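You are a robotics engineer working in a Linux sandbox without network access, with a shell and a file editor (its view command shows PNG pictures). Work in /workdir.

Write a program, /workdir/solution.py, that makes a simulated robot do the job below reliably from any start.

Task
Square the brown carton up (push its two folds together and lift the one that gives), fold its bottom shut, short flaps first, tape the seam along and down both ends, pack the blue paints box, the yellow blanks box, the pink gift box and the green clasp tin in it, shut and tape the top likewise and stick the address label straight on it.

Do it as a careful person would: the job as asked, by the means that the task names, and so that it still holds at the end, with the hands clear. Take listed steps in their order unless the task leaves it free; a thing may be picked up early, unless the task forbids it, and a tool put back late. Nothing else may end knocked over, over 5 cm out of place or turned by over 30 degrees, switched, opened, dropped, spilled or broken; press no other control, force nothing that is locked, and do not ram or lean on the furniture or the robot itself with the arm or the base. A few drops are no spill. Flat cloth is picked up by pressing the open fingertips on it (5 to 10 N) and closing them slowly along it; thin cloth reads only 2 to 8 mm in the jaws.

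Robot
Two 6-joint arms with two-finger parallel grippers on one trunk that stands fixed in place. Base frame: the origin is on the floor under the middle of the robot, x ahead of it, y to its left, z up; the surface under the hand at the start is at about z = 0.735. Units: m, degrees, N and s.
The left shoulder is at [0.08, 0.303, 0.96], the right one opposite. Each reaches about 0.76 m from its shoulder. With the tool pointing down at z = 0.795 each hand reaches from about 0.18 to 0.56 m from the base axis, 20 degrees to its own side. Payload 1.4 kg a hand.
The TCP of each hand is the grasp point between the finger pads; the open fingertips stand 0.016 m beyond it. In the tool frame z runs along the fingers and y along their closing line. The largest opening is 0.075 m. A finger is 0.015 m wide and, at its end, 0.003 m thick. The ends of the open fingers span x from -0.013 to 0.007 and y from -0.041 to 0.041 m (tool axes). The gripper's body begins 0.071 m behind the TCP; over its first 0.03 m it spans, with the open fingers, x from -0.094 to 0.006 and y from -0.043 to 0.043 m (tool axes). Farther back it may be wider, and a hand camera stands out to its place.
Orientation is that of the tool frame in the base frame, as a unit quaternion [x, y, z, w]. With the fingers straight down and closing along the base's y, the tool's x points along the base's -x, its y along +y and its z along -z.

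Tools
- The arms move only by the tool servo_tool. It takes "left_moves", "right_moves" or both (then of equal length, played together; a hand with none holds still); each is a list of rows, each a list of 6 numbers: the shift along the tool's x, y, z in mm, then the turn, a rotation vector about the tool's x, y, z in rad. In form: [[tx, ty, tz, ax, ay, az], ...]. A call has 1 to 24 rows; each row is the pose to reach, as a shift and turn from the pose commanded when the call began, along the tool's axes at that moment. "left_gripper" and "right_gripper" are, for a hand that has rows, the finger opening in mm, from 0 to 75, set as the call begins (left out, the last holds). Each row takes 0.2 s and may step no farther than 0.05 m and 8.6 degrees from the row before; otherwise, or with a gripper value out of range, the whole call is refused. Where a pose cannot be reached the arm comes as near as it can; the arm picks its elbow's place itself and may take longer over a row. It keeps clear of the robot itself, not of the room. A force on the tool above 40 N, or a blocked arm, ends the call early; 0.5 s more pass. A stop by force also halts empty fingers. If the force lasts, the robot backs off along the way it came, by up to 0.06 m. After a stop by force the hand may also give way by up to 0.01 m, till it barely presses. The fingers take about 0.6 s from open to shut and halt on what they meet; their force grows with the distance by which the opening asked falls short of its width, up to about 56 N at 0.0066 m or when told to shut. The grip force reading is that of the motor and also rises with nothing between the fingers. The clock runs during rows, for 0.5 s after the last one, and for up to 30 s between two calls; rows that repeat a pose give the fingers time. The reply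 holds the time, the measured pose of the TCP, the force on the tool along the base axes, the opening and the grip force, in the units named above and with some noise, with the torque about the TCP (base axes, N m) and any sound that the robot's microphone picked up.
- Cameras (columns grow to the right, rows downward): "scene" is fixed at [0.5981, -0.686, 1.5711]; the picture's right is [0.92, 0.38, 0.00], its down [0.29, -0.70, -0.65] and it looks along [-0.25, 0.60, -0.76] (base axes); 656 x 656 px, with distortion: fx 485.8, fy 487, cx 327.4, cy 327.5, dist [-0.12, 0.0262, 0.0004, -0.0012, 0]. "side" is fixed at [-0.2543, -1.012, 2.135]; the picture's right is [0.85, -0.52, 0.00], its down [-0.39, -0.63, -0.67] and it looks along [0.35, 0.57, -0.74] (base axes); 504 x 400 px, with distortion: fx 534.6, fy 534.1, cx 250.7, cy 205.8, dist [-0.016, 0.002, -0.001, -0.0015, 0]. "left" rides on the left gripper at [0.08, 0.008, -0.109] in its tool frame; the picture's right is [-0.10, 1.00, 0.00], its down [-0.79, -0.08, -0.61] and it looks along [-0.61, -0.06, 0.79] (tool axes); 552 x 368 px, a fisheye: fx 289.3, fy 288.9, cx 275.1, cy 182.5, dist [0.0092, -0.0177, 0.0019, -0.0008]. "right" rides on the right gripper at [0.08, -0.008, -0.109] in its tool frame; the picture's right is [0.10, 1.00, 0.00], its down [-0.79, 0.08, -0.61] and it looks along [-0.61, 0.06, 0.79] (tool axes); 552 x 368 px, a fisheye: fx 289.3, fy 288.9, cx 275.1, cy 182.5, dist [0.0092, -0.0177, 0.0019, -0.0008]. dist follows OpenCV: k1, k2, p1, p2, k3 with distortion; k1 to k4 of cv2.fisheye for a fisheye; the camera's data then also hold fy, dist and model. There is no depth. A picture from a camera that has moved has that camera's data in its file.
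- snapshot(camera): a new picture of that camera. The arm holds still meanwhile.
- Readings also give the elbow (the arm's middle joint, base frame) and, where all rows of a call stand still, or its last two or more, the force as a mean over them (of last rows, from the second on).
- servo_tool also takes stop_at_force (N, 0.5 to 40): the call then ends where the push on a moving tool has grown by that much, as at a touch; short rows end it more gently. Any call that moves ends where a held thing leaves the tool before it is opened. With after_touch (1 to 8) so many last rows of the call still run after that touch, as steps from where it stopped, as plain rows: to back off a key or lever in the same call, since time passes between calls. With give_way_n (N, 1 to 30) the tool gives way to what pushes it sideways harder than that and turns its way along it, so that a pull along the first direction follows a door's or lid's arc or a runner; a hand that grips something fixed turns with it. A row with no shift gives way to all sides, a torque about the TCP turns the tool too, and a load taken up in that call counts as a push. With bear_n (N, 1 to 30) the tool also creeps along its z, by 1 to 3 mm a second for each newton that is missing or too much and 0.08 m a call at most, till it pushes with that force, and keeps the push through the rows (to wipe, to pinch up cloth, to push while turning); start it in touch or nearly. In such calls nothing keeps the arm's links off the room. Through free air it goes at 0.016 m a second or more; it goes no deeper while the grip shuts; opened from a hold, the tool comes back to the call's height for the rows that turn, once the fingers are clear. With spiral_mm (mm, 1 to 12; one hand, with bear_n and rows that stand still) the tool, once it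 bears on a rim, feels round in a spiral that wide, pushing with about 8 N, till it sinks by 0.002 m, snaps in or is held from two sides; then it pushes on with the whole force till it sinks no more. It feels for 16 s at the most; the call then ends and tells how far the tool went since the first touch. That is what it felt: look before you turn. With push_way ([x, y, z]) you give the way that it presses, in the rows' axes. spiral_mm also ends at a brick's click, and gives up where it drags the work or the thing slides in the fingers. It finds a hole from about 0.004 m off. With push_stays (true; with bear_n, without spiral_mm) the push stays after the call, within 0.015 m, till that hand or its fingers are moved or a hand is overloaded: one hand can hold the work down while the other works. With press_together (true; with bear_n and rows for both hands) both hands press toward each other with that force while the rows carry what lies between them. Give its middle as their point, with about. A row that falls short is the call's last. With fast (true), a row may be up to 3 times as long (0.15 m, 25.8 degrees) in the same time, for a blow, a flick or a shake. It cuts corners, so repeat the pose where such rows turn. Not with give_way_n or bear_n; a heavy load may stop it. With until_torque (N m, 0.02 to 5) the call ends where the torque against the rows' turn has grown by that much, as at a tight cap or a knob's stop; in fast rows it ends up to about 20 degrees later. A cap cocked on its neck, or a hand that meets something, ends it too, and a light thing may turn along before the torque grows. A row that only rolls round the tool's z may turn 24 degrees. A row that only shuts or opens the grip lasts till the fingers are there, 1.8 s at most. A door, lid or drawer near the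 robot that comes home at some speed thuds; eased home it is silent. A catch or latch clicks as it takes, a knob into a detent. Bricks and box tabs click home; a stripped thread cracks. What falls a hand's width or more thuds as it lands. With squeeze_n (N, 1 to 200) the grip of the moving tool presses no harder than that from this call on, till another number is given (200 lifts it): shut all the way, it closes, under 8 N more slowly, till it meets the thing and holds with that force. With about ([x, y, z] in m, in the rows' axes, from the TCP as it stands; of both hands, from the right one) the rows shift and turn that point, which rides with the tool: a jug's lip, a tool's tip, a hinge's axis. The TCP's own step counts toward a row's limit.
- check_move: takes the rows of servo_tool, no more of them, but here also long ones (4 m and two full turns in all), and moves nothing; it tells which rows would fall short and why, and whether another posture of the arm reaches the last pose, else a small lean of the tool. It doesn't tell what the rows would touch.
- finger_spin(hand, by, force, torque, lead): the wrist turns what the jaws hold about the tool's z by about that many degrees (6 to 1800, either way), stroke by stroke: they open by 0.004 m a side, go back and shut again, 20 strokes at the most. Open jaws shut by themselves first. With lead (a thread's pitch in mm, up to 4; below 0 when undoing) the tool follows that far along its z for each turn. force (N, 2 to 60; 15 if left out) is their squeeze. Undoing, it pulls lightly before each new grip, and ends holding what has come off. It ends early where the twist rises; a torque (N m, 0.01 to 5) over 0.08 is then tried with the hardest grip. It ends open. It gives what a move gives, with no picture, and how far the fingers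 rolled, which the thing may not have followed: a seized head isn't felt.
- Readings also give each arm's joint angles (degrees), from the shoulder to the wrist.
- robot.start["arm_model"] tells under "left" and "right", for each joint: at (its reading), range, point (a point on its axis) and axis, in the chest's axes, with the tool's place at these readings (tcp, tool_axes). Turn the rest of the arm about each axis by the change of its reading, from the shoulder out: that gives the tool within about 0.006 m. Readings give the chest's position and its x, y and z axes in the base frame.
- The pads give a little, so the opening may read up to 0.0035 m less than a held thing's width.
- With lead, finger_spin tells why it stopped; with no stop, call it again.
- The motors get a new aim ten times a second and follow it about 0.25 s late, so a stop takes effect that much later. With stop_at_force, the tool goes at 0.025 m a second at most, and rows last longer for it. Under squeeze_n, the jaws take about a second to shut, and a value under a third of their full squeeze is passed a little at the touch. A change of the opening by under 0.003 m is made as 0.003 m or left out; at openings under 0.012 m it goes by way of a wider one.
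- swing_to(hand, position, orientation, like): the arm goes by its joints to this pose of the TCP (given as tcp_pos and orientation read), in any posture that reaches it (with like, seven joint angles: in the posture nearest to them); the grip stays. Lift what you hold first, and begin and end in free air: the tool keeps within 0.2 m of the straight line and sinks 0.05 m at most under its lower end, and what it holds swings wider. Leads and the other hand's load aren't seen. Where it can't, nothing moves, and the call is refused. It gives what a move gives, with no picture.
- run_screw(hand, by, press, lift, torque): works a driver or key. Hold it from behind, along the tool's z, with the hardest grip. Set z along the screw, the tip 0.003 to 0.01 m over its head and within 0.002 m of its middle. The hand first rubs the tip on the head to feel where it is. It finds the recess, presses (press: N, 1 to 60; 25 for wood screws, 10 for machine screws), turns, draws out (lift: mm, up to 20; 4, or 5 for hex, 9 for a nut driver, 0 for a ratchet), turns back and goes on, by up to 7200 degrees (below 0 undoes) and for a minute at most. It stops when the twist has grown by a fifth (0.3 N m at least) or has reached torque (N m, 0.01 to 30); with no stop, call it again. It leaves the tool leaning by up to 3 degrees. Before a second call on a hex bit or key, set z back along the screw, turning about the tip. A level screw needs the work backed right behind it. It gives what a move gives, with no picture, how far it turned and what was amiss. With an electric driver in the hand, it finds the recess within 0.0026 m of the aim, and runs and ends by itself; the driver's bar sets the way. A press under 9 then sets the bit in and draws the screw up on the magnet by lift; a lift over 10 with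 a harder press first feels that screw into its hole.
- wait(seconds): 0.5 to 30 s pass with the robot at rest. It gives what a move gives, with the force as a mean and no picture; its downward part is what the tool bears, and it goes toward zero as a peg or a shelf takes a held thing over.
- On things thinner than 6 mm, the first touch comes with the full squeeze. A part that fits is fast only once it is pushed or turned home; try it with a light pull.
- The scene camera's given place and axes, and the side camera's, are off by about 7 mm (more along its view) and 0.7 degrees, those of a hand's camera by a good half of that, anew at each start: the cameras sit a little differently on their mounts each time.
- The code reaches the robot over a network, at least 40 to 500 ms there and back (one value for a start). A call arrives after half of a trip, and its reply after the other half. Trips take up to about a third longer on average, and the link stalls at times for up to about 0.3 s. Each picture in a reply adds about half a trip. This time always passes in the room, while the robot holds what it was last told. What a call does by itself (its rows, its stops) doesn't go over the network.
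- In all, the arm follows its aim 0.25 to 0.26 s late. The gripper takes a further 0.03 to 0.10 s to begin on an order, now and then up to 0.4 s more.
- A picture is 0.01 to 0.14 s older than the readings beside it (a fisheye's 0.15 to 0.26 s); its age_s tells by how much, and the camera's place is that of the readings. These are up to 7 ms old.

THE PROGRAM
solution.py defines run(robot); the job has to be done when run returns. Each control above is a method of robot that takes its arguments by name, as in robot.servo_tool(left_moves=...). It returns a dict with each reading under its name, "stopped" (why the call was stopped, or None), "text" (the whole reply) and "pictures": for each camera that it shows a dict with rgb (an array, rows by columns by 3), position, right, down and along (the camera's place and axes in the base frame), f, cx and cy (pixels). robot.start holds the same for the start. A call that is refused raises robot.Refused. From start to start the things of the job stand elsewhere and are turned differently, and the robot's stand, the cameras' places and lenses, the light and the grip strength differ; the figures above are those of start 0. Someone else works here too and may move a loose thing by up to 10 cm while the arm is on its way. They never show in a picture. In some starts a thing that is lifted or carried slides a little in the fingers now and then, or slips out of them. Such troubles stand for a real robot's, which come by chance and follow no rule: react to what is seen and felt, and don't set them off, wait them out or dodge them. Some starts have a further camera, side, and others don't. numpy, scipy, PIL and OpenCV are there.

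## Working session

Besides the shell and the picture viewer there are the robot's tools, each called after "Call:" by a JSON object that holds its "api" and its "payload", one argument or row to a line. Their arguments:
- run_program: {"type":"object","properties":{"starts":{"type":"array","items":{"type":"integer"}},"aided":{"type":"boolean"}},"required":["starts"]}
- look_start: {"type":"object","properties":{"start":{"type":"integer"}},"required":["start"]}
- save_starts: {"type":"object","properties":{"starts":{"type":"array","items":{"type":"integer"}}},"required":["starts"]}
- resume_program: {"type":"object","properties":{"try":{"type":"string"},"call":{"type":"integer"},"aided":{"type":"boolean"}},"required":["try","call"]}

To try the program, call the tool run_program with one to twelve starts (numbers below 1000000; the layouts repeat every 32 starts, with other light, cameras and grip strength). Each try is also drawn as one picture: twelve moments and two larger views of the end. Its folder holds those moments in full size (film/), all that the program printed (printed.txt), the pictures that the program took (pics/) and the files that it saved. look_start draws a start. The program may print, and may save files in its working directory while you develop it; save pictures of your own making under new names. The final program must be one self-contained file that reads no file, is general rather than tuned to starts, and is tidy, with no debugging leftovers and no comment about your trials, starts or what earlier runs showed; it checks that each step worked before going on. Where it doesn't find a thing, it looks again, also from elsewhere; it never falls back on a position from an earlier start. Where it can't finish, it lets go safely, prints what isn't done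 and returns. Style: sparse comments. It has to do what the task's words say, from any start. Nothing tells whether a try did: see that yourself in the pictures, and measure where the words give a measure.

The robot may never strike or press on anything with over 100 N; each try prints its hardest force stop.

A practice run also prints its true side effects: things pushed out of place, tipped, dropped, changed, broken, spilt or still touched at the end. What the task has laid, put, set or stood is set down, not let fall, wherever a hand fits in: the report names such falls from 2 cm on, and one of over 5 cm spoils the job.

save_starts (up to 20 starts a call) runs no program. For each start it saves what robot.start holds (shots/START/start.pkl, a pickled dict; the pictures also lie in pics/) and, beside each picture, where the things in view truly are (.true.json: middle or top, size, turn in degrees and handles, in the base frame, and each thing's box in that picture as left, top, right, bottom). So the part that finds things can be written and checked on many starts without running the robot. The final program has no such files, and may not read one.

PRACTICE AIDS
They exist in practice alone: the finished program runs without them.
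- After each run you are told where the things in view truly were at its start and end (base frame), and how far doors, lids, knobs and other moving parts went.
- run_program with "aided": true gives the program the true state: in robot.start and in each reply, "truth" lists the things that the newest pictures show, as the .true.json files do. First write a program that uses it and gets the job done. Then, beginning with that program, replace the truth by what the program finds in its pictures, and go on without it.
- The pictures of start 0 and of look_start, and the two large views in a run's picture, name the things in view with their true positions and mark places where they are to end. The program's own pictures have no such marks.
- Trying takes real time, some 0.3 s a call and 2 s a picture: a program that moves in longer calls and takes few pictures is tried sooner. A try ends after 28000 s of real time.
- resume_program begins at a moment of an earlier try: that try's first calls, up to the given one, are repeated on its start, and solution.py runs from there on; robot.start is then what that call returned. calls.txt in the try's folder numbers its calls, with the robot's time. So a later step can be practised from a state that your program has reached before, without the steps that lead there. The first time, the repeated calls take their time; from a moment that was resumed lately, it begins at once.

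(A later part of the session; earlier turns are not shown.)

```bash
cd /workdir; cat dev/rig.py
```

```text
from kin import *
import contextlib
import re
from scipy.spatial.distance import cdist
from harness import say  #dbg

TABLE = 0.735
DRAG, DRAG_PER_LOAD = vec(0.4, 0.34, 0.05, 0.8, 0.85, 0.8), vec(0.05, 0.15, 0.22, 0.33, 0.4, 0.3)
SAG, SAG_PER_LOAD = vec(0, 0.06, 0.1, -0.06, 0.09, 0), vec(0, -0.03, -0.06, 0.05, -0.46, 0)
STIFF = np.radians(vec(80, 80, 80, 10, 10, 10))
MOST_GIVE = 0.092
ERROR_MEAN = np.r_[np.zeros(6), 0.25, 0.15, 0.1, 0.5, 0.5, 1.0, np.zeros(2), np.zeros(5), np.zeros(6)]
ERROR_SPREAD = np.r_[1.0, 1.5, 1.5, 3, 2, 4, 0.15, 0.12, 0.1, 0.35, 0.3, 0.6, 0.8, 0.5, 7, 6, 3, 0.5, 1.0, 4, 4, 4, 0.35, 0.35, 0.35]
MM_DEG = np.r_[[1e-3] * 3, [np.pi / 180] * 3]
FREE_LOW = np.maximum(LOW + 6, (-100, -50, 35, -90, -90, -120))
TIP, UP, NONE = vec(-0.003, 0, 0.016), vec(0, 0, 1), vec(0, 0, 0)


def tip(p, R, point=TIP):
    """The tool pose that has this point of the hand at p."""
    return frame(vec(*p) - R @ vec(*point), R)


def up(T, height):
    return shifted(T, height * UP)


class Failure(Exception):
    pass


def hand_balls(width):
    """The hand as spheres (x, y, z, radius) in the tool frame."""
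    balls = [(x, y * (width / 2 + 0.0015 + 0.0125 * t), 0.014 - 0.087 * t, 0.002 + 0.0125 * t)
             for t in (0, 0.15, 0.33, 0.55, 0.8) for y in (-1, 1)
             for x in np.linspace(0.005 - 0.012 * t, -0.011 - 0.068 * t, 2 + int(3 * t))]
    balls += [(x, y, -0.088, 0.019) for x in (-0.077, -0.044, -0.011) for y in (-0.033, 0, 0.033)]
    balls += [(-0.044, 0, z, 0.038) for z in (-0.13, -0.165, -0.2)]
    return np.array(balls + [(0.085, 0, -0.115, 0.022), (0.045, 0, -0.125, 0.015), (0.015, 0, -0.13, 0.015)])


def placed(T, balls):
    return np.c_[at(T, balls[:, :3]), balls[:, 3]]


def arm_gap(a, b):
    """The gap between two arms' spheres, less what the robot keeps free by itself."""
    return (cdist(a[:, :3], b[:, :3]) - a[:, 3:] - b[:, 3]).min() - 0.02


def box_gaps(points, frames, halves):
    d = np.abs((points - frames[:, None, :3, 3]) @ frames[:, :3, :3]) - halves[:, None]
    return (np.linalg.norm(np.maximum(d, 0), axis=2) + np.minimum(d.max(2), 0)).min(0)


def stacked(boxes):
    return [np.array(part) for part in zip(*boxes)]


def clearance(boxes, balls):
    return (box_gaps(balls[:, :3], *stacked(boxes)) - balls[:, 3]).min()


def filling(boxes):
    """Spheres that fill these boxes."""
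    balls = []
    for T, half in boxes:
        r = np.clip(min(half), 0.016, 0.03)
        spans = [np.linspace(-h, h, 1 + int(np.ceil(h / 0.8 / r))) for h in np.maximum(np.subtract(half, 0.75 * r), 0)]
        points = at(T, np.stack(np.meshgrid(*spans), -1).reshape(-1, 3))
        balls.append(np.c_[points, np.full(len(points), r)])
    return np.vstack(balls)


class Space(dict):
    """What the arms keep clear of: for each name, boxes as (frame, half sizes)."""

    def boxes(self, without=()):
        trunk = [(frame((0, 0, 0.75)), (0.12, 0.42, 0.21)), (frame((0, 0, 1.2)), (0.05, 0.06, 0.4))]
        trunk += [(frame((0.06, y, z)), half) for y in (-0.3, 0.3) for z, half in ((0.815, (0.1, 0.11, 0.04)), (1, (0.05, 0.05, 0.05)))]
        return trunk + [box for name, group in self.items() if name not in without for box in group]

    def ruler(self, without=(), table=TABLE):
        frames, halves = stacked(self.boxes(without))
        return lambda balls: (np.minimum(box_gaps(balls[:, :3], frames, halves), balls[:, 2] - table) - balls[:, 3]).min()


class Arm:
    """An arm's commanded pose and a model of where its hand truly is.

    error holds joint offsets, backlash, wrist droop, the base's misplacement and the camera's.
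    """

    held, hold, span, weight, heavy, cargo, astray = None, None, 0.0, 0.0, NONE, np.zeros((0, 4)), False

    def __init__(self, name, side, reading):
        self.name, self.side = name, side
        self.error = ERROR_MEAN.copy()
        self.contact = TIP
        self.note(reading)
        self.rebase()

    def rebase(self, astray=False):
        self.way, self.push, self.astray = np.zeros(6), NONE, astray
        self.sent, self.aim = self.read, self.link(self.motor, self.way)

    def note(self, r):
        self.read = frame(r[self.name + '_tcp_pos'], Rot.from_quat(r[self.name + '_orientation']).as_matrix())
        self.motor = joints_of(self.side, r[self.name + '_joint angles'])
        self.width, self.joints = r[self.name + '_grip_width'], r[self.name + '_joint angles']
        self.force = vec(*r[self.name + '_ft_force'])  #dbg

    def droop(self, q, e):
        _, P, A = forward(self.side, q)
        heavy = at(forward(self.side, q)[0], (-0.044, 0, -0.11))
        load = np.cross(heavy - P[3:5], (0, 0, -1))
        return np.r_[0, 0, 0, e[12:14] * np.tanh((load * A[3:5]).sum(1) / 0.02), 0]

    def stand(self, e):
        B = frame((0.06, 0.3 * self.side, 0.96))
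        return B @ twist(np.r_[e[14:19], 0] * MM_DEG) @ inv(B)

    def link(self, motor, way, e=None):
        e = self.error if e is None else e
        return motor + e[:6] - e[6:12] * way + self.droop(motor, e)

    def hand(self, motor, way, e=None):
        e = self.error if e is None else e
        return self.stand(e) @ forward(self.side, self.link(motor, way, e))[0]

    @property
    def pose(self):
        return self.hand(self.motor, self.way)

    @property
    def goal(self):
        return self.stand(self.error) @ forward(self.side, self.aim)[0]

    @property
    def touch(self):
        return at(self.pose, self.contact)

    @property
    def lag(self):
        return self.touch - at(self.goal, self.contact)

    def angles(self, T):
        """The link angles for a pose; where the wrist's range ends, the upper joints keep the point of contact in place."""
        T = inv(self.stand(self.error)) @ T
        q, low, high = inverse(self.side, T)[0], LOW + 1.5 + self.error[:6], HIGH - 1.5 + self.error[:6]
        for _ in range(3 * np.any((q < low) | (q > high))):
            q = np.clip(q, low, high)
            J, miss = self.lever(q)[:, :3], at(T, self.contact) - at(forward(self.side, q)[0], self.contact)
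            q[:3] += np.degrees(np.linalg.solve(J.T @ J + 1e-3 * np.eye(3), J.T @ miss))
        return np.clip(q, low, high)

    def room(self, T):
        q, room = inverse(self.side, inv(self.stand(self.error)) @ T)
        q = q - self.error[:6]
        return min(room + 3, (q - LOW).min() - 1.5, (HIGH - q).min() - 1.5, inverse(self.side, forward(self.side, q)[0])[1] + 3)

    def within(self, T, margin=3):
        """The pose, leaned about the fingertips as little as it takes to be in reach."""
        end = at(T, TIP)
        across = rz(heading(end - (0.06, 0.3 * self.side, 0))) @ vec(0, -1, 0)
        for lean in [0] + [k * s for k in range(3, 64, 3) for s in (1, -1)]:
            S = tip(end, turn(across, lean) @ T[:3, :3])
            if self.room(S) >= margin:
                return S
        return T

    def shape(self, width=None):
        """A function that gives the arm from its elbow on, with what it carries, as spheres for given link angles."""
        hand, stand = np.vstack([hand_balls(self.width if width is None else width), self.cargo]), self.stand(self.error)
        share = np.linspace(0, 1, 6)[:, None]

        def balls(q):
            T, P, A = forward(self.side, q)
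            bend = P[2] - 0.06 * (rz(q[0]) @ ry(q[1] + q[2]))[:, 0]
            links = np.vstack([P[2], bend + (P[3] - bend) * share, (P[3] + P[4]) / 2, P[4] + 0.045 * A[4]])
            return placed(stand, np.vstack([placed(T, hand), np.c_[links, np.full(9, 0.036)]]))
        return balls

    def balls(self, T=None, width=None):
        return self.shape(width)(self.aim if T is None else self.angles(T))

    def lever(self, q, point=None):
        return jacobian(self.side, q, at(forward(self.side, q)[0], self.contact if point is None else point))[:3]

    def burden(self, q):
        """By how many degrees friction holds each joint back, and by how many its load does."""
        T, P, A = forward(self.side, q)
        middles = [(P[1] + P[2]) / 2, (P[2] + P[3]) / 2, (P[3] + P[4]) / 2, at(T, (-0.044, 0, -0.1))]
        own = sum(np.cross(p - P, (0, 0, -w)) * (np.arange(6) <= last)[:, None]
                  for p, w, last in zip(middles, (12.8, 9.8, 3.9, 7.8), (1, 2, 3, 5)))
        own = (own * A).sum(1)
        carried = -self.lever(q, self.heavy)[2] * self.weight
        total = own + carried - self.push @ self.lever(q)
        return DRAG + DRAG_PER_LOAD * np.abs(total), SAG + SAG_PER_LOAD * own - carried / STIFF

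    @property
    def pressing(self):
        """The force that the hand puts on what it touches, reckoned from how far the joints are held back."""
        drag, sag = self.burden(self.motor)
        torque = (inverse(self.side, self.sent)[0] - self.motor - sag - drag * self.way) * STIFF
        weight = 1 / (drag * STIFF + 0.15)
        return np.linalg.lstsq(self.lever(self.motor).T * weight[:, None], torque * weight, rcond=None)[0]

    def order(self, q, push=None, extra=0):
        """The pose to command so that the links come to q against friction and backlash, and push with that force."""
        self.push = self.push if push is None else push
        self.way = np.clip(self.way + (q - self.aim) / 0.25, -1, 1)
        self.aim = q
        e = self.error
        drag, sag = self.burden(q)
        motor = q - e[:6] - self.droop(q - e[:6], e) + (e[6:12] + drag) * self.way + sag + extra
        give = self.lever(q).T @ self.push / STIFF
        motor += give * min(1, MOST_GIVE / (np.linalg.norm(self.lever(q, NONE) @ np.radians(give)) + 1e-9))
        return forward(self.side, np.clip(motor, LOW - 1, HIGH + 1))[0]


def strides(knots, pace, n=None):
    """Joint angles at even steps along these knots, with a rest at each so that no corner is cut."""
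    lengths = np.array([np.max(np.abs(b - a) / vec(0.7, 0.7, 0.8, 1, 1, 1.1)) for a, b in zip(knots, knots[1:])]) + 1e-6
    counts = np.ceil(lengths / pace).astype(int)
    while counts.sum() + len(counts) - 1 < (n or 0):
        counts[np.argmax(lengths / counts)] += 1
    return [a + (b - a) * k / m for a, b, m in zip(knots, knots[1:], counts) for k in range(m + 1)][1:]


class Rig:
    def __init__(self, robot):
        self.robot, self.space, self.heard = robot, Space(), ''
        self.L, self.R = Arm('left', 1, robot.start), Arm('right', -1, robot.start)
        self.arms = (self.L, self.R)

    def call(self, name, **args):
        r = getattr(self.robot, name)(**args)
        if 'left_tcp_pos' in r:
            for arm in self.arms:
                arm.note(r)
        return r

    def other(self, arm):
        return self.R if arm is self.L else self.L

    def send(self, orders, jaws=None, patience=4, **options):
        """Play commanded poses, given for each arm in lists of equal length; jaws gives openings."""
        rows = {arm: [arm.sent] for arm in orders}
        for poses in zip(*orders.values()):
            ends = [(rows[arm][-1], T) for arm, T in zip(orders, poses)]
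            n = 1 + int(max(np.max(np.divide(apart(*pair), (0.047, 8.2))) for pair in ends))
            for arm, pair in zip(orders, ends):
                rows[arm] += [blend(*pair, (k + 1) / n) for k in range(n)]
        total = len(rows[arm]) - 1
        done = int(np.ceil(total / np.ceil(total / 24)))
        args = {arm.name + '_gripper': min(75.0, 1000.0 * width) for arm, width in (jaws or {}).items() if arm in rows}
        for arm in rows:
            steps = inv(arm.sent) @ np.array(rows[arm][1:done + 1])
            args[arm.name + '_moves'] = np.c_[steps[:, :3, 3] * 1000, rotvec(steps[:, :3, :3])].tolist()
        r = self.call('servo_tool', **args, **options)
        self.heard += ' '.join(re.findall('heard: (.*)', r['text']))
        if r['stopped']:
            say('STOP', r['stopped'])  #dbg
            for arm in self.arms:
                arm.rebase(astray=True)
            raise Failure(r['stopped'].split(';')[0].split(': ')[-1])
        short = re.search(r'(\w+) hand out of reach\D*(\d+).*?short by ([\d.]+) m and ([\d.]+) deg', r['text'])
        done, miss = (int(short[2]), vec(short[3], short[4])) if short else (done, 0)
        for arm, (*_, before, last) in ((arm, rows[arm][:done + 1]) for arm in rows):
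            arm.sent = last
            if short and short[1] == arm.name:
                arm.sent, arm.astray = blend(last, before, min(1, np.mean(miss / np.add(apart(last, before), 1e-6)))), True
        if np.any(miss > vec(0.03, 15)) or not patience:
            for arm in rows:
                arm.aim = arm.link(arm.motor, arm.way)
            raise Failure(f'the {short[1]} arm is in the way of the robot')
        if done < total:
            self.send({arm: rows[arm][done + 1:] for arm in rows}, patience=patience - bool(short), **options)

    def move(self, paths, step=0.03, swing=6.0, push=None, rows=1, **options):
        """Take the hands through true poses along straight lines, in step with each other."""
        paths = {arm: np.reshape(path, (-1, 4, 4)) for arm, path in paths.items()}
        dense = {arm: [arm.goal] for arm in paths}
        for i in range(max(map(len, paths.values()))):
            ends = {arm: (dense[arm][-1], path[min(i, len(path) - 1)]) for arm, path in paths.items()}
            n = max(rows, 1 + int(max(np.max(np.divide(apart(*ends[arm]), (step, swing))) for arm in paths) - 1e-6))
            for arm in paths:
                dense[arm] += [blend(*ends[arm], (k + 1) / n) for k in range(n)]
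        for arm in paths:
            if min(arm.room(T) for T in dense[arm][1:]) < -10:
                raise Failure(f'the {arm.name} hand cannot reach there')
        orders = {}
        for arm in paths:
            forces = np.linspace(arm.push, (push or {}).get(arm, arm.push), len(dense[arm]))
            orders[arm] = [arm.order(arm.angles(T), F) for T, F in zip(dense[arm][1:], forces[1:])]
        self.send(orders, **options)

    def route(self, arm, end, balls, other):
        """Link angles from where the arm is to end that keep clear of things and of the other arm's spheres."""
        ruler, chance = self.space.ruler(), np.random.default_rng(0)
        ends = [balls(arm.aim), balls(end)]
        gaps = [min(ruler(b), arm_gap(b, other)) for b in ends]

        def clear(q):
            b = balls(q)
            away = [np.linalg.norm(b[0, :3] - e[0, :3]) for e in ends]
            need = min(0.028, *(g + 0.15 * d - 0.002 for g, d in zip(gaps, away)))
            return ruler(b) > need and arm_gap(b, other) > need

        def free(a, b):
            return clear(b) and all(map(clear, chance.permutation(strides([a, b], 2.5))))

        def nearest(tree, q):
            return min(tree, key=lambda branch: np.abs(branch[-1] - q).sum())

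        trees, knots = ([[arm.aim]], [[end]]), [arm.aim, end] if free(arm.aim, end) else None
        for k in range(2500):
            if knots:
                break
            spread = min(15 + k / 10, 45) * vec(0.7, 0.8, 1, 1, 0.8, 0.8)
            q = arm.aim + (end - arm.aim) * chance.uniform(-0.1, 1.1) + spread * (chance.normal(size=6) - (0, 0.6, 0.4, 0, 0, 0))
            q = np.clip(q, FREE_LOW, HIGH - 6)
            branch = nearest(trees[k % 2], q)
            q = branch[-1] + (q - branch[-1]) * min(1, chance.uniform(5, 30) / np.abs(q - branch[-1]).max())
            if free(branch[-1], q):
                trees[k % 2].append(branch + [q])
                across = nearest(trees[1 - k % 2], q)
                if free(q, across[-1]):
                    knots = (branch + [q] + across[::-1])[::1 - 2 * (k % 2)]
        for _ in range(40 if knots and len(knots) > 2 else 0):
            i, j = np.sort(chance.choice(len(knots) - 1, 2, replace=False))
            a, b = (knots[n] + (knots[n + 1] - knots[n]) * np.clip(chance.uniform(-0.5, 1.5), 0, 1) for n in (i, j))
            if free(a, b):
                knots = knots[:i + 1] + [a, b] + knots[j + 1:]
                knots = [q for q, last in zip(knots, [None] + knots) if last is None or np.abs(q - last).max() > 1e-6]
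            if len(knots) == 2:
                break
        return knots

    def align(self, arm):
        """After a stop, make the pose that the robot holds as commanded known again."""
        arm.astray = False
        with contextlib.suppress(self.robot.Refused):
            self.call('swing_to', hand=arm.name, position=arm.sent[:3, 3].tolist(), like=list(arm.joints),
                      orientation=Rot.from_matrix(arm.sent[:3, :3]).as_quat().tolist())

    def travel(self, goals, jaws=None, pace=7.0):
        """Take the hands to true poses by their joints, round what is in the way."""
        for arm in goals:
            arm.push = NONE
            if arm.astray:
                self.align(arm)
        ends = {arm: arm.angles(goals[arm]) if arm in goals else arm.aim for arm in self.arms}
        shapes = {arm: arm.shape(max(arm.width, (jaws or {}).get(arm, 0))) for arm in self.arms}
        if min(arm.room(T) for arm, T in goals.items()) < -10:
            raise Failure('a place is out of reach')
        for first, second in sorted((self.arms, self.arms[::-1]), key=lambda pair: -arm_gap(shapes[pair[0]](ends[pair[0]]), pair[1].balls())):
            knots = {arm: self.route(arm, ends[arm], shapes[arm], shapes[other](q))
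                     for arm, other, q in ((first, second, second.aim), (second, first, ends[first])) if arm in goals}
            if all(knots.values()):
                break
        else:
            raise Failure('there is no free way for the hands')
        n = max(len(strides(k, pace)) for k in knots.values())
        ways = {arm: strides(k, pace, n) for arm, k in knots.items()}
        if len(ways) == 1 or all(arm_gap(*map(lambda arm, q: shapes[arm](q), ways, qs)) > 0.028 for qs in zip(*ways.values())):
            self.send({arm: [arm.order(q) for q in way] for arm, way in ways.items()}, jaws)
        else:
            for arm, k in knots.items():
                self.send({arm: [arm.order(q) for q in strides(k, pace)]}, jaws)

    def settle(self, *arms, tolerance=0.003):
        """Let free hands come to rest, and nudge them once if they stand off their goals."""
        self.send({arm: [arm.sent] for arm in arms})
        orders = {}
        for arm in arms:
            if apart(arm.pose, arm.goal)[0] > tolerance:
                miss = np.clip(arm.aim - arm.link(arm.motor, arm.way), -1.5, 1.5)
                miss *= np.abs(miss) > vec(0.2, 0.2, 0.25, 0.4, 0.5, 1)
                extra = np.where(miss * arm.way > 0, miss, 0)
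                arm.way = np.where(miss == 0, arm.way, np.sign(miss))
                orders[arm] = [arm.order(arm.aim, extra=extra)] * 2
        if orders:
            self.send(orders)

    def grip(self, arm, width, squeeze=200, rows=2):
        self.send({arm: [arm.sent] * rows}, {arm: width}, squeeze_n=squeeze)
        return arm.width

    def bear(self, push, rows=2):
        """Change the forces with which the hands push where they are."""
        self.move({arm: arm.goal for arm in push}, push=push, rows=rows)
```

```bash
cd /workdir; cat dev/hands.py; cat dev/kin.py | sed -n 1,50p
```

```text
from eyes import *

GRIP_WIDTH = {'gun': 0.022, **{tint: size[1] for tint, size in GOODS.items()}}
HEIGHT = {'gun': 0.043, **{tint: size[2] for tint, size in GOODS.items()}}
BY_HANDLE = [tip((-0.114, -0.0274, 0.007 + lean / 9000), down(0, lean)) for lean in (0, 15, 28)]
FOR_TAPING = frame((-0.089, -0.0274, 0.023), down(180))
ROLLER = vec(0.105, -0.0594, 0.029)
PACKING_LEANS, ANY_LEANS = {'blue': 30, 'yellow': 30, 'pink': 30, 'green': 10}, (10, 0, 20, 30, -12, 38, -25)


def holds(name, leans):
    """Tool poses in the frame of a thing."""
    if name == 'gun':
        return BY_HANDLE + [tip((-0.092, -0.0274, 0.009), down(180, lean)) for lean in (0, -20, 20)]
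    turns = range(0, 360, 20 if name == 'green' else 180)
    return [tip((0, 0, 0.009 + abs(lean) / 7000), down(yaw, lean)) for lean in leans for yaw in turns]


def alike(a, b):
    return np.hypot(*(a - b)[:2]) < 0.02 and abs(wrap(a[2] - b[2])) < 8


class Hands(Eyes):
    """Picking things up and putting them down."""

    def attempt(self, step, *args, tries=3, arms=None):
        for left in reversed(range(tries)):
            try:
                return step(*args)
            except (Failure, ValueError, self.robot.Refused) as trouble:
                say('!!', step.__name__, args[:1], trouble); say(traceback.format_exc()[-500:])  #dbg
                self.withdraw(arms or self.arms)
                if not left:
                    raise Failure(str(trouble))

    def withdraw(self, arms):
        """Stop pushing, let go of what is only pinched and draw the hands back a little."""
        for arm in arms:
            if arm.held and arm.width < arm.span - 0.012:
                self.unload(arm)
            arm.contact = arm.contact if arm.held else TIP
            try:
                self.move({arm: arm.goal}, push={arm: NONE}, rows=3, jaws=None if arm.held else {arm: max(arm.width + 0.012, 0.03)})
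                if self.space.ruler()(arm.balls()) < 0.03:
                    self.move({arm: arm.within(up(arm.goal if arm.held else arm.goal @ frame((0, 0, -0.04)), 0.03))}, step=0.015)
            except (Failure, self.robot.Refused):
                pass

    def load(self, arm, name, hold):
        arm.held, arm.hold, arm.span = name, hold, arm.width
        arm.cargo = placed(inv(hold), filling([(frame(middle), half) for middle, half in BULK[name]]))
        arm.weight, heavy, contact = (4.6, (-0.017, -0.014, 0.029), ROLLER) if name == 'gun' else (0.8, (0, 0, 0.017), NONE)
        arm.heavy, arm.contact = at(inv(hold), heavy), at(inv(hold), contact)

    def unload(self, arm):
        arm.held, arm.weight, arm.cargo, arm.contact = None, 0.0, Arm.cargo, TIP

    def graspable(self, arm, name):
        """A test of whether the hand can come down to a tool pose on this thing."""
        roomy = self.roomy(arm, GRIP_WIDTH[name] + 0.022, (name, 'flat'))
        return lambda T: roomy(T, 3, 0.004) and roomy(arm.within(up(T, 0.08)), 1, 0.015) and arm.room(up(T, 0.035)) > -1

    def find_again(self, name):
        """Look for a thing that has slipped from the fingers, and lay it flat if it has tumbled."""
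        for _ in range(4):
            if name in self.space or self.packer(name).held == name:
                return
            self.stand_aside(TABLE_TOP, [arm for arm in self.arms if not arm.held and not arm.push.any()])
            lie = self.search(name, lies=LIES[name])
            if lie is not FLAT:
                del self.space[name]
                self.lay_flat(name, lie)
        raise Failure(f'the {WORDS[name]} does not lie flat')

    def righting(self, name, lie):
        """A grasp and hold for a thing that has tumbled, and a spot and pose that turn it as far back as the table lets the hand go."""
        arm, G, (middle, half) = self.packer(name), planar(self.seen[name]) @ lie, BULK[name][0]
        roomy, rest, p = self.roomy(arm, 0.06), bulk_of(name, self.seen[name], lie)[1:], at(G, middle)
        p[2] = max(TABLE + 0.025, p[2] + (np.abs(G[2, :3]) @ half - (0.016 if name == 'green' else 0.004)) * (name in GOODS))

        def usable(T, room, gap):
            return roomy(T, room, gap) and roomy(T @ frame((0, 0, -0.06)), 0, gap) and arm.room(arm.within(up(T, 0.07))) > 0

        # A thing that is taken a little askew turns square to the jaws as they shut.
        grasps = [(T @ frame(R=rx(askew)), inv(G) @ T) for askew in (0, 15, -15, 30, -30) for lean in (*ANY_LEANS, 50) for way in (90, -90)
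                  for axis in range(3) if half[axis] < 0.028 and abs(G[2, axis]) < 0.2 for T in [frame(p, down(heading(G[:3, axis]) + way, lean))]]
        grasps = [(T, hold) for T, hold in grasps if usable(T, 1, 0.002) and (not rest or clearance(rest, placed(T, hand_balls(0.03))) > 0)]
        test, fingers = self.graspable(arm, name), hand_balls(0.045 if name == 'gun' else 0.055)
        spots = [spot for spot in self.free_spots(name, np.arange(0, 360, 30), self.turning)[:500]
                 if any(test(planar(spot) @ hold) for hold in holds(name, (10, 30)))]
        for tilt, (T, hold) in itertools.product((0, 20, 32, 43, 90), grasps[:10]):
            for axis, over in itertools.product(((1, 0, 0), (-1, 0, 0), (0, 1, 0), (0, -1, 0)), (0, 180)[:1 + (name in GOODS)]):
                S = frame((*middle[:2], 0)) @ resting(name, turn(axis, tilt) @ rx(over)) @ hold
                for spot in spots if (placed(S, fingers) @ (0, 0, 1, -1)).min() > 0.004 else ():
                    if usable(planar(spot) @ S, 6, 0.01):
                        say('lay flat', name, tilt, arm.angles(T), spot, arm.angles(planar(spot) @ S))  #dbg
                        return T, hold, spot, planar(spot) @ S
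        raise Failure(f'the {WORDS[name]} cannot be taken as it lies')

    def lay_flat(self, name, lie):
        arm, (T, hold, self.spot, S) = self.packer(name), self.righting(name, lie)
        self.space[name] = bulk_of(name, self.seen[name], lie)
        try:
            self.travel({arm: T @ frame((0, 0, -0.06))}, {arm: 0.06 if name == 'gun' else 0.072})
        finally:
            del self.space[name]
        self.settle(arm)
        self.move({arm: T}, step=0.012)
        if self.grip(arm, 0, 200 if name == 'gun' else 30, rows=5) < 0.015:
            raise Failure(f'the {WORDS[name]} is not held well')
        self.load(arm, name, hold)
        self.move({arm: arm.within(up(T, 0.07))}, step=0.02)
        self.lower_to(arm, S)
        self.grip(arm, arm.width + 0.018, rows=4)
        self.move({arm: arm.goal @ frame((0, 0, -0.06))}, step=0.012)
        self.seen[name] = self.spot

    def take(self, arm, name, hold):
        self.find_again(name)
        x, width = self.seen[name], GRIP_WIDTH[name]
        self.travel({arm: arm.within(up(planar(x) @ hold, 0.08))}, {arm: width + 0.024})
        self.settle(arm)
        found = self.note_down(name, self.refit(name, [self.look(arm.name)], x, 0.025), 0.5, 0.3)
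        if not found:
            self.stand_aside(vec(*x[:2], TABLE)[None], [arm])
            self.search(name)
        T = planar(self.seen[name]) @ hold
        if not found or not self.roomy(arm, width + 0.02, (name, 'flat'))(T, -1, -0.004):
            raise Failure(f'the {WORDS[name]} is not where it was')
        self.move({arm: arm.within(up(T, 0.052), 0)}, step=0.015)
        self.settle(arm)
        self.move({arm: arm.within(up(T, HEIGHT[name] - 0.022), -1)}, step=0.012)
        if arm.lag[2] > 0.009:
            raise Failure(f'a fingertip came down on the {WORDS[name]}')
        self.move({arm: T}, step=0.012)
        self.grip(arm, 0, 200 if name == 'gun' else 30, rows=4)
        say(self.robot.n, 'took', name, arm.width, arm.lag)  #dbg
        if not -0.009 < arm.width - width < 0.003:
            raise Failure(f'the {WORDS[name]} is not held well')
        self.load(arm, name, inv(planar(self.seen[name])) @ arm.pose)
        self.home.setdefault(name, self.seen[name])
        del self.space[name]
        self.move({arm: [up(T, 0.02), arm.within(up(T, 0.075))]}, step=0.02)

    def lower_to(self, arm, T):
        """Bring what a hand holds down until the table bears it."""
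        self.travel({arm: arm.within(up(T, 0.07))})
        self.move({arm: up(T, 0.02)}, step=0.02)
        self.settle(arm)
        for height in (0.008, 0.002, -0.004, -0.009, -0.014):
            self.move({arm: up(T, height)})
            if arm.pose[2, 3] - arm.goal[2, 3] > 0.004:
                break
        self.unload(arm)
        self.move({arm: up(arm.goal, arm.pose[2, 3] - arm.goal[2, 3])})

    def put(self, arm, x):
        name, T = arm.held, planar(x) @ arm.hold
        self.lower_to(arm, T)
        self.grip(arm, GRIP_WIDTH[name] + 0.024, rows=3)
        self.seen[name], self.space[name] = vec(*x), bulk_of(name, x)
        self.move({arm: [arm.within(up(T, 0.035), 0), arm.within(up(T, 0.08))]})
        self.note_down(name, self.refit(name, [self.look(arm.name)], x, 0.025), 0.5, 0.3)

    def on_table(self, name, x):
        """Whether all of a thing would be on the table there."""
        P = filling(bulk_of(name, x))
        return P[:, 0].min() > self.near + 0.03 and P[:, 1].min() > self.right + 0.03

    def packer(self, name):
        return self.R if name in ('green', 'gun') else self.L

    def onward_hold(self, name, x, test=None):
        """The hold by which one of the goods goes from there into the carton, or the tape gun to where it is bound."""
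        arm = self.packer(name)
        if name == 'gun':
            roomy = self.roomy(arm, 0.042, (name, 'flat'))
            return next((hold for hold in [self.by_handle, *holds(name, ())] if all(roomy(planar(p) @ hold, 0, -0.002) for p in (x, self.bound))), None)
        test = test or self.graspable(arm, name)
        for off in (0, -5, 5):
            usable = [hold for hold in holds(name, [PACKING_LEANS[name] + off]) if test(planar(x) @ hold)]
            if usable:
                return max(usable, key=lambda hold: arm.room(planar(x) @ hold))
        return None

    def free_spots(self, name, turns, reserved):
        """Places for a thing with these turns from the way that its arm faces, the nearest and roomiest first."""
        arm, x, others, spots = self.packer(name), self.seen[name], self.space.boxes((name,)), []
        period = 360 if max(turns) > 90 else 180
        for p in grid(np.arange(self.near + 0.05, 0.66, 0.03), arm.side * np.arange(0.1, 0.66, 0.03)).reshape(-1, 3):
            facing = heading(p - (0.06, 0.3 * arm.side, 0))
            for yaw in x[2] + wrap(facing + turns - x[2], period) if name != 'green' or period > 180 else x[2:]:
                spot = vec(p[0], p[1], yaw)
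                gap = min(clearance(others, filling(bulk_of(name, spot))), clearance(bulk_of(name, spot), reserved) + 0.015)
                if gap > 0.022 and self.on_table(name, spot):
                    away = np.hypot(*(spot - x)[:2]) + abs(wrap(yaw - facing, 180)) / 600 if period < 360 else np.hypot(*(p[:2] - (0.42, 0.35 * arm.side)))
                    spots.append((away - 4 * min(gap, 0.05), spot))
        return [spot for _, spot in sorted(spots, key=lambda s: s[0])]

    def staging(self, name, reserved):
        """A hold and a place to which a thing can be moved so that it is out of the way and easy to take onward."""
        test, best = self.graspable(self.packer(name), name), (None, None)
        usable = [hold for hold in holds(name, ANY_LEANS) if test(planar(self.seen[name]) @ hold)]
        turns, count = (np.arange(0, 360, 30), 400) if name == 'gun' else (vec(0, 30, -30, 60, -60), 60)
        for spot in self.free_spots(name, turns, reserved)[:count] if usable else ():
            hold = next((hold for hold in usable if test(planar(spot) @ hold)), None)
            if hold is not None and self.onward_hold(name, spot, test) is not None:
                return hold, spot
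            if hold is not None and best[0] is None:
                best = hold, spot
        return best

    def slide(self, name, reserved):
        """Slide one of the goods that cannot be grasped where it stands under a fingertip to where it can."""
        arm, x = self.packer(name), self.seen[name]
        roomy, test, others = self.roomy(arm, 0, (name,)), self.graspable(arm, name), self.space.boxes((name,))
        inward, options = unit(vec(0.06 - x[0], 0.3 * arm.side - x[1], 0)), []
        for aside, far in itertools.product((0, 25, -25, 55, -55, 90, -90), (0.05, 0.09)):
            shift = rz(aside) @ inward * far
            gap = min(clearance(others, filling(bulk_of(name, x + s * shift))) for s in (0.5, 1))
            gain = min(gap, 0.015) * 3000 + 30 * any(test(planar(x + shift) @ hold) for hold in holds(name, ANY_LEANS))
            for lean, roll, inset in itertools.product((20, 35, 50, 65, 75), (0, 90, -90), (0, 0.012)):
                T = tip(vec(x[0], x[1], TABLE + GOODS[name][2]) + inset * inward, down(heading(-inward), lean, roll))
                if self.on_table(name, x + shift) and all(roomy(shifted(T, d), 0, 0.004) for d in (NONE, shift)):
                    options.append((gain + min(arm.room(T), 6) * 5 - lean / 4 + 100 * shift @ inward - 500 * inset, T, shift))
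        if not options:
            raise Failure(f'the {WORDS[name]} is out of reach')
        _, T, shift = max(options, key=lambda option: option[0])
        say('slide', name, shift, arm.angles(T))  #dbg
        self.travel({arm: arm.within(shifted(T, 0.03 * inward + 0.05 * UP), 1)}, {arm: 0})
        self.move({arm: [arm.within(up(T, 0.02), -1), T]}, step=0.012)
        self.bear({arm: -3.5 * UP})
        self.move({arm: shifted(T, shift)}, step=0.012, push={arm: unit(shift) - 3.5 * UP})
        self.bear({arm: NONE})
        self.move({arm: arm.within(up(arm.goal, 0.05))})
        self.seen[name], self.space[name] = x + shift, bulk_of(name, x + shift)
        self.stand_aside(vec(*x[:2], TABLE)[None], [arm])
        self.search(name)

    def restage(self, name, reserved):
        arm = self.packer(name)
        self.find_again(name)
        hold, spot = (arm.hold, self.spot) if arm.held else self.staging(name, reserved)
        if hold is None:
            return False
        self.spot = spot
        if not arm.held:
            self.take(arm, name, hold)
        self.put(arm, spot)
        return True
from geo import *

UPPER, FORE, CRANK, NECK = 0.264, 0.2522, 13.76, 0.074
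WRIST = vec(-0.044, 0, -0.1664)
LOW, HIGH = vec(-140, -86, 4, -86, -86, -116), vec(140, 116, 173, 86, 86, 116)


def forward(side, q):
    """Tool pose and the six joint axes (point, direction) for the angles heading, shoulder, elbow, pitch, yaw, roll."""
    base = vec(0.06, 0.3 * side, 0.96)
    H = rz(q[0])
    n = H[:, 1]
    shoulder = base + 0.02 * H[:, 0]
    elbow = shoulder + UPPER * (H @ ry(q[1]))[:, 2]
    knuckle = elbow + FORE * (H @ ry(q[1] + q[2] - CRANK))[:, 2]
    N = H @ ry(q[1] + q[2] + q[3])
    wrist = knuckle + NECK * N[:, 2]
    R = N @ rx(-q[4]) @ rz(q[5])
    points = np.array([base, shoulder, elbow, knuckle, wrist, wrist])
    axes = np.array([(0, 0, 1), n, n, n, -N[:, 0], R[:, 2]])
    return frame(wrist - R @ WRIST, R), points, axes


def inverse(side, T):
    """Joint angles for a tool pose and how many degrees they stay off their ends (negative: out of reach)."""
    w = at(T, WRIST) - vec(0.06, 0.3 * side, 0.96)
    h = heading(w)
    H = rz(h)
    R, w = H.T @ T[:3, :3], H.T @ w
    pitch = np.degrees(np.arctan2(R[0, 2], R[2, 2])) % 360
    pitch -= 360 * (pitch > 300)
    yaw = np.degrees(np.arcsin(np.clip(R[1, 2], -1, 1)))
    roll = np.degrees(np.arctan2(R[1, 0], R[1, 1]))
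    a, b = w[0] - 0.02 - NECK * np.sin(np.radians(pitch)), w[2] - NECK * np.cos(np.radians(pitch))
    c = (a * a + b * b - UPPER ** 2 - FORE ** 2) / (2 * UPPER * FORE)
    bend = np.arccos(np.clip(c, -1, 0.985))
    shoulder = np.degrees(np.arctan2(a, b) - np.arctan2(FORE * np.sin(bend), UPPER + FORE * np.cos(bend)))
    elbow = np.degrees(bend) + CRANK
    q = vec(h, shoulder, elbow, pitch - shoulder - elbow, yaw, roll)
    room = min((q - LOW).min(), (HIGH - q).min(), (0.96 - c) * 150)
    return q, room


def joints_of(side, read):
    return vec(-side * read[0], read[1], read[3], read[4], side * (read[5] - 90), -side * read[6])


def jacobian(side, q, point=None):
    T, P, A = forward(side, q)
    return np.hstack([np.cross(A, (T[:3, 3] if point is None else point) - P), A]).T
```

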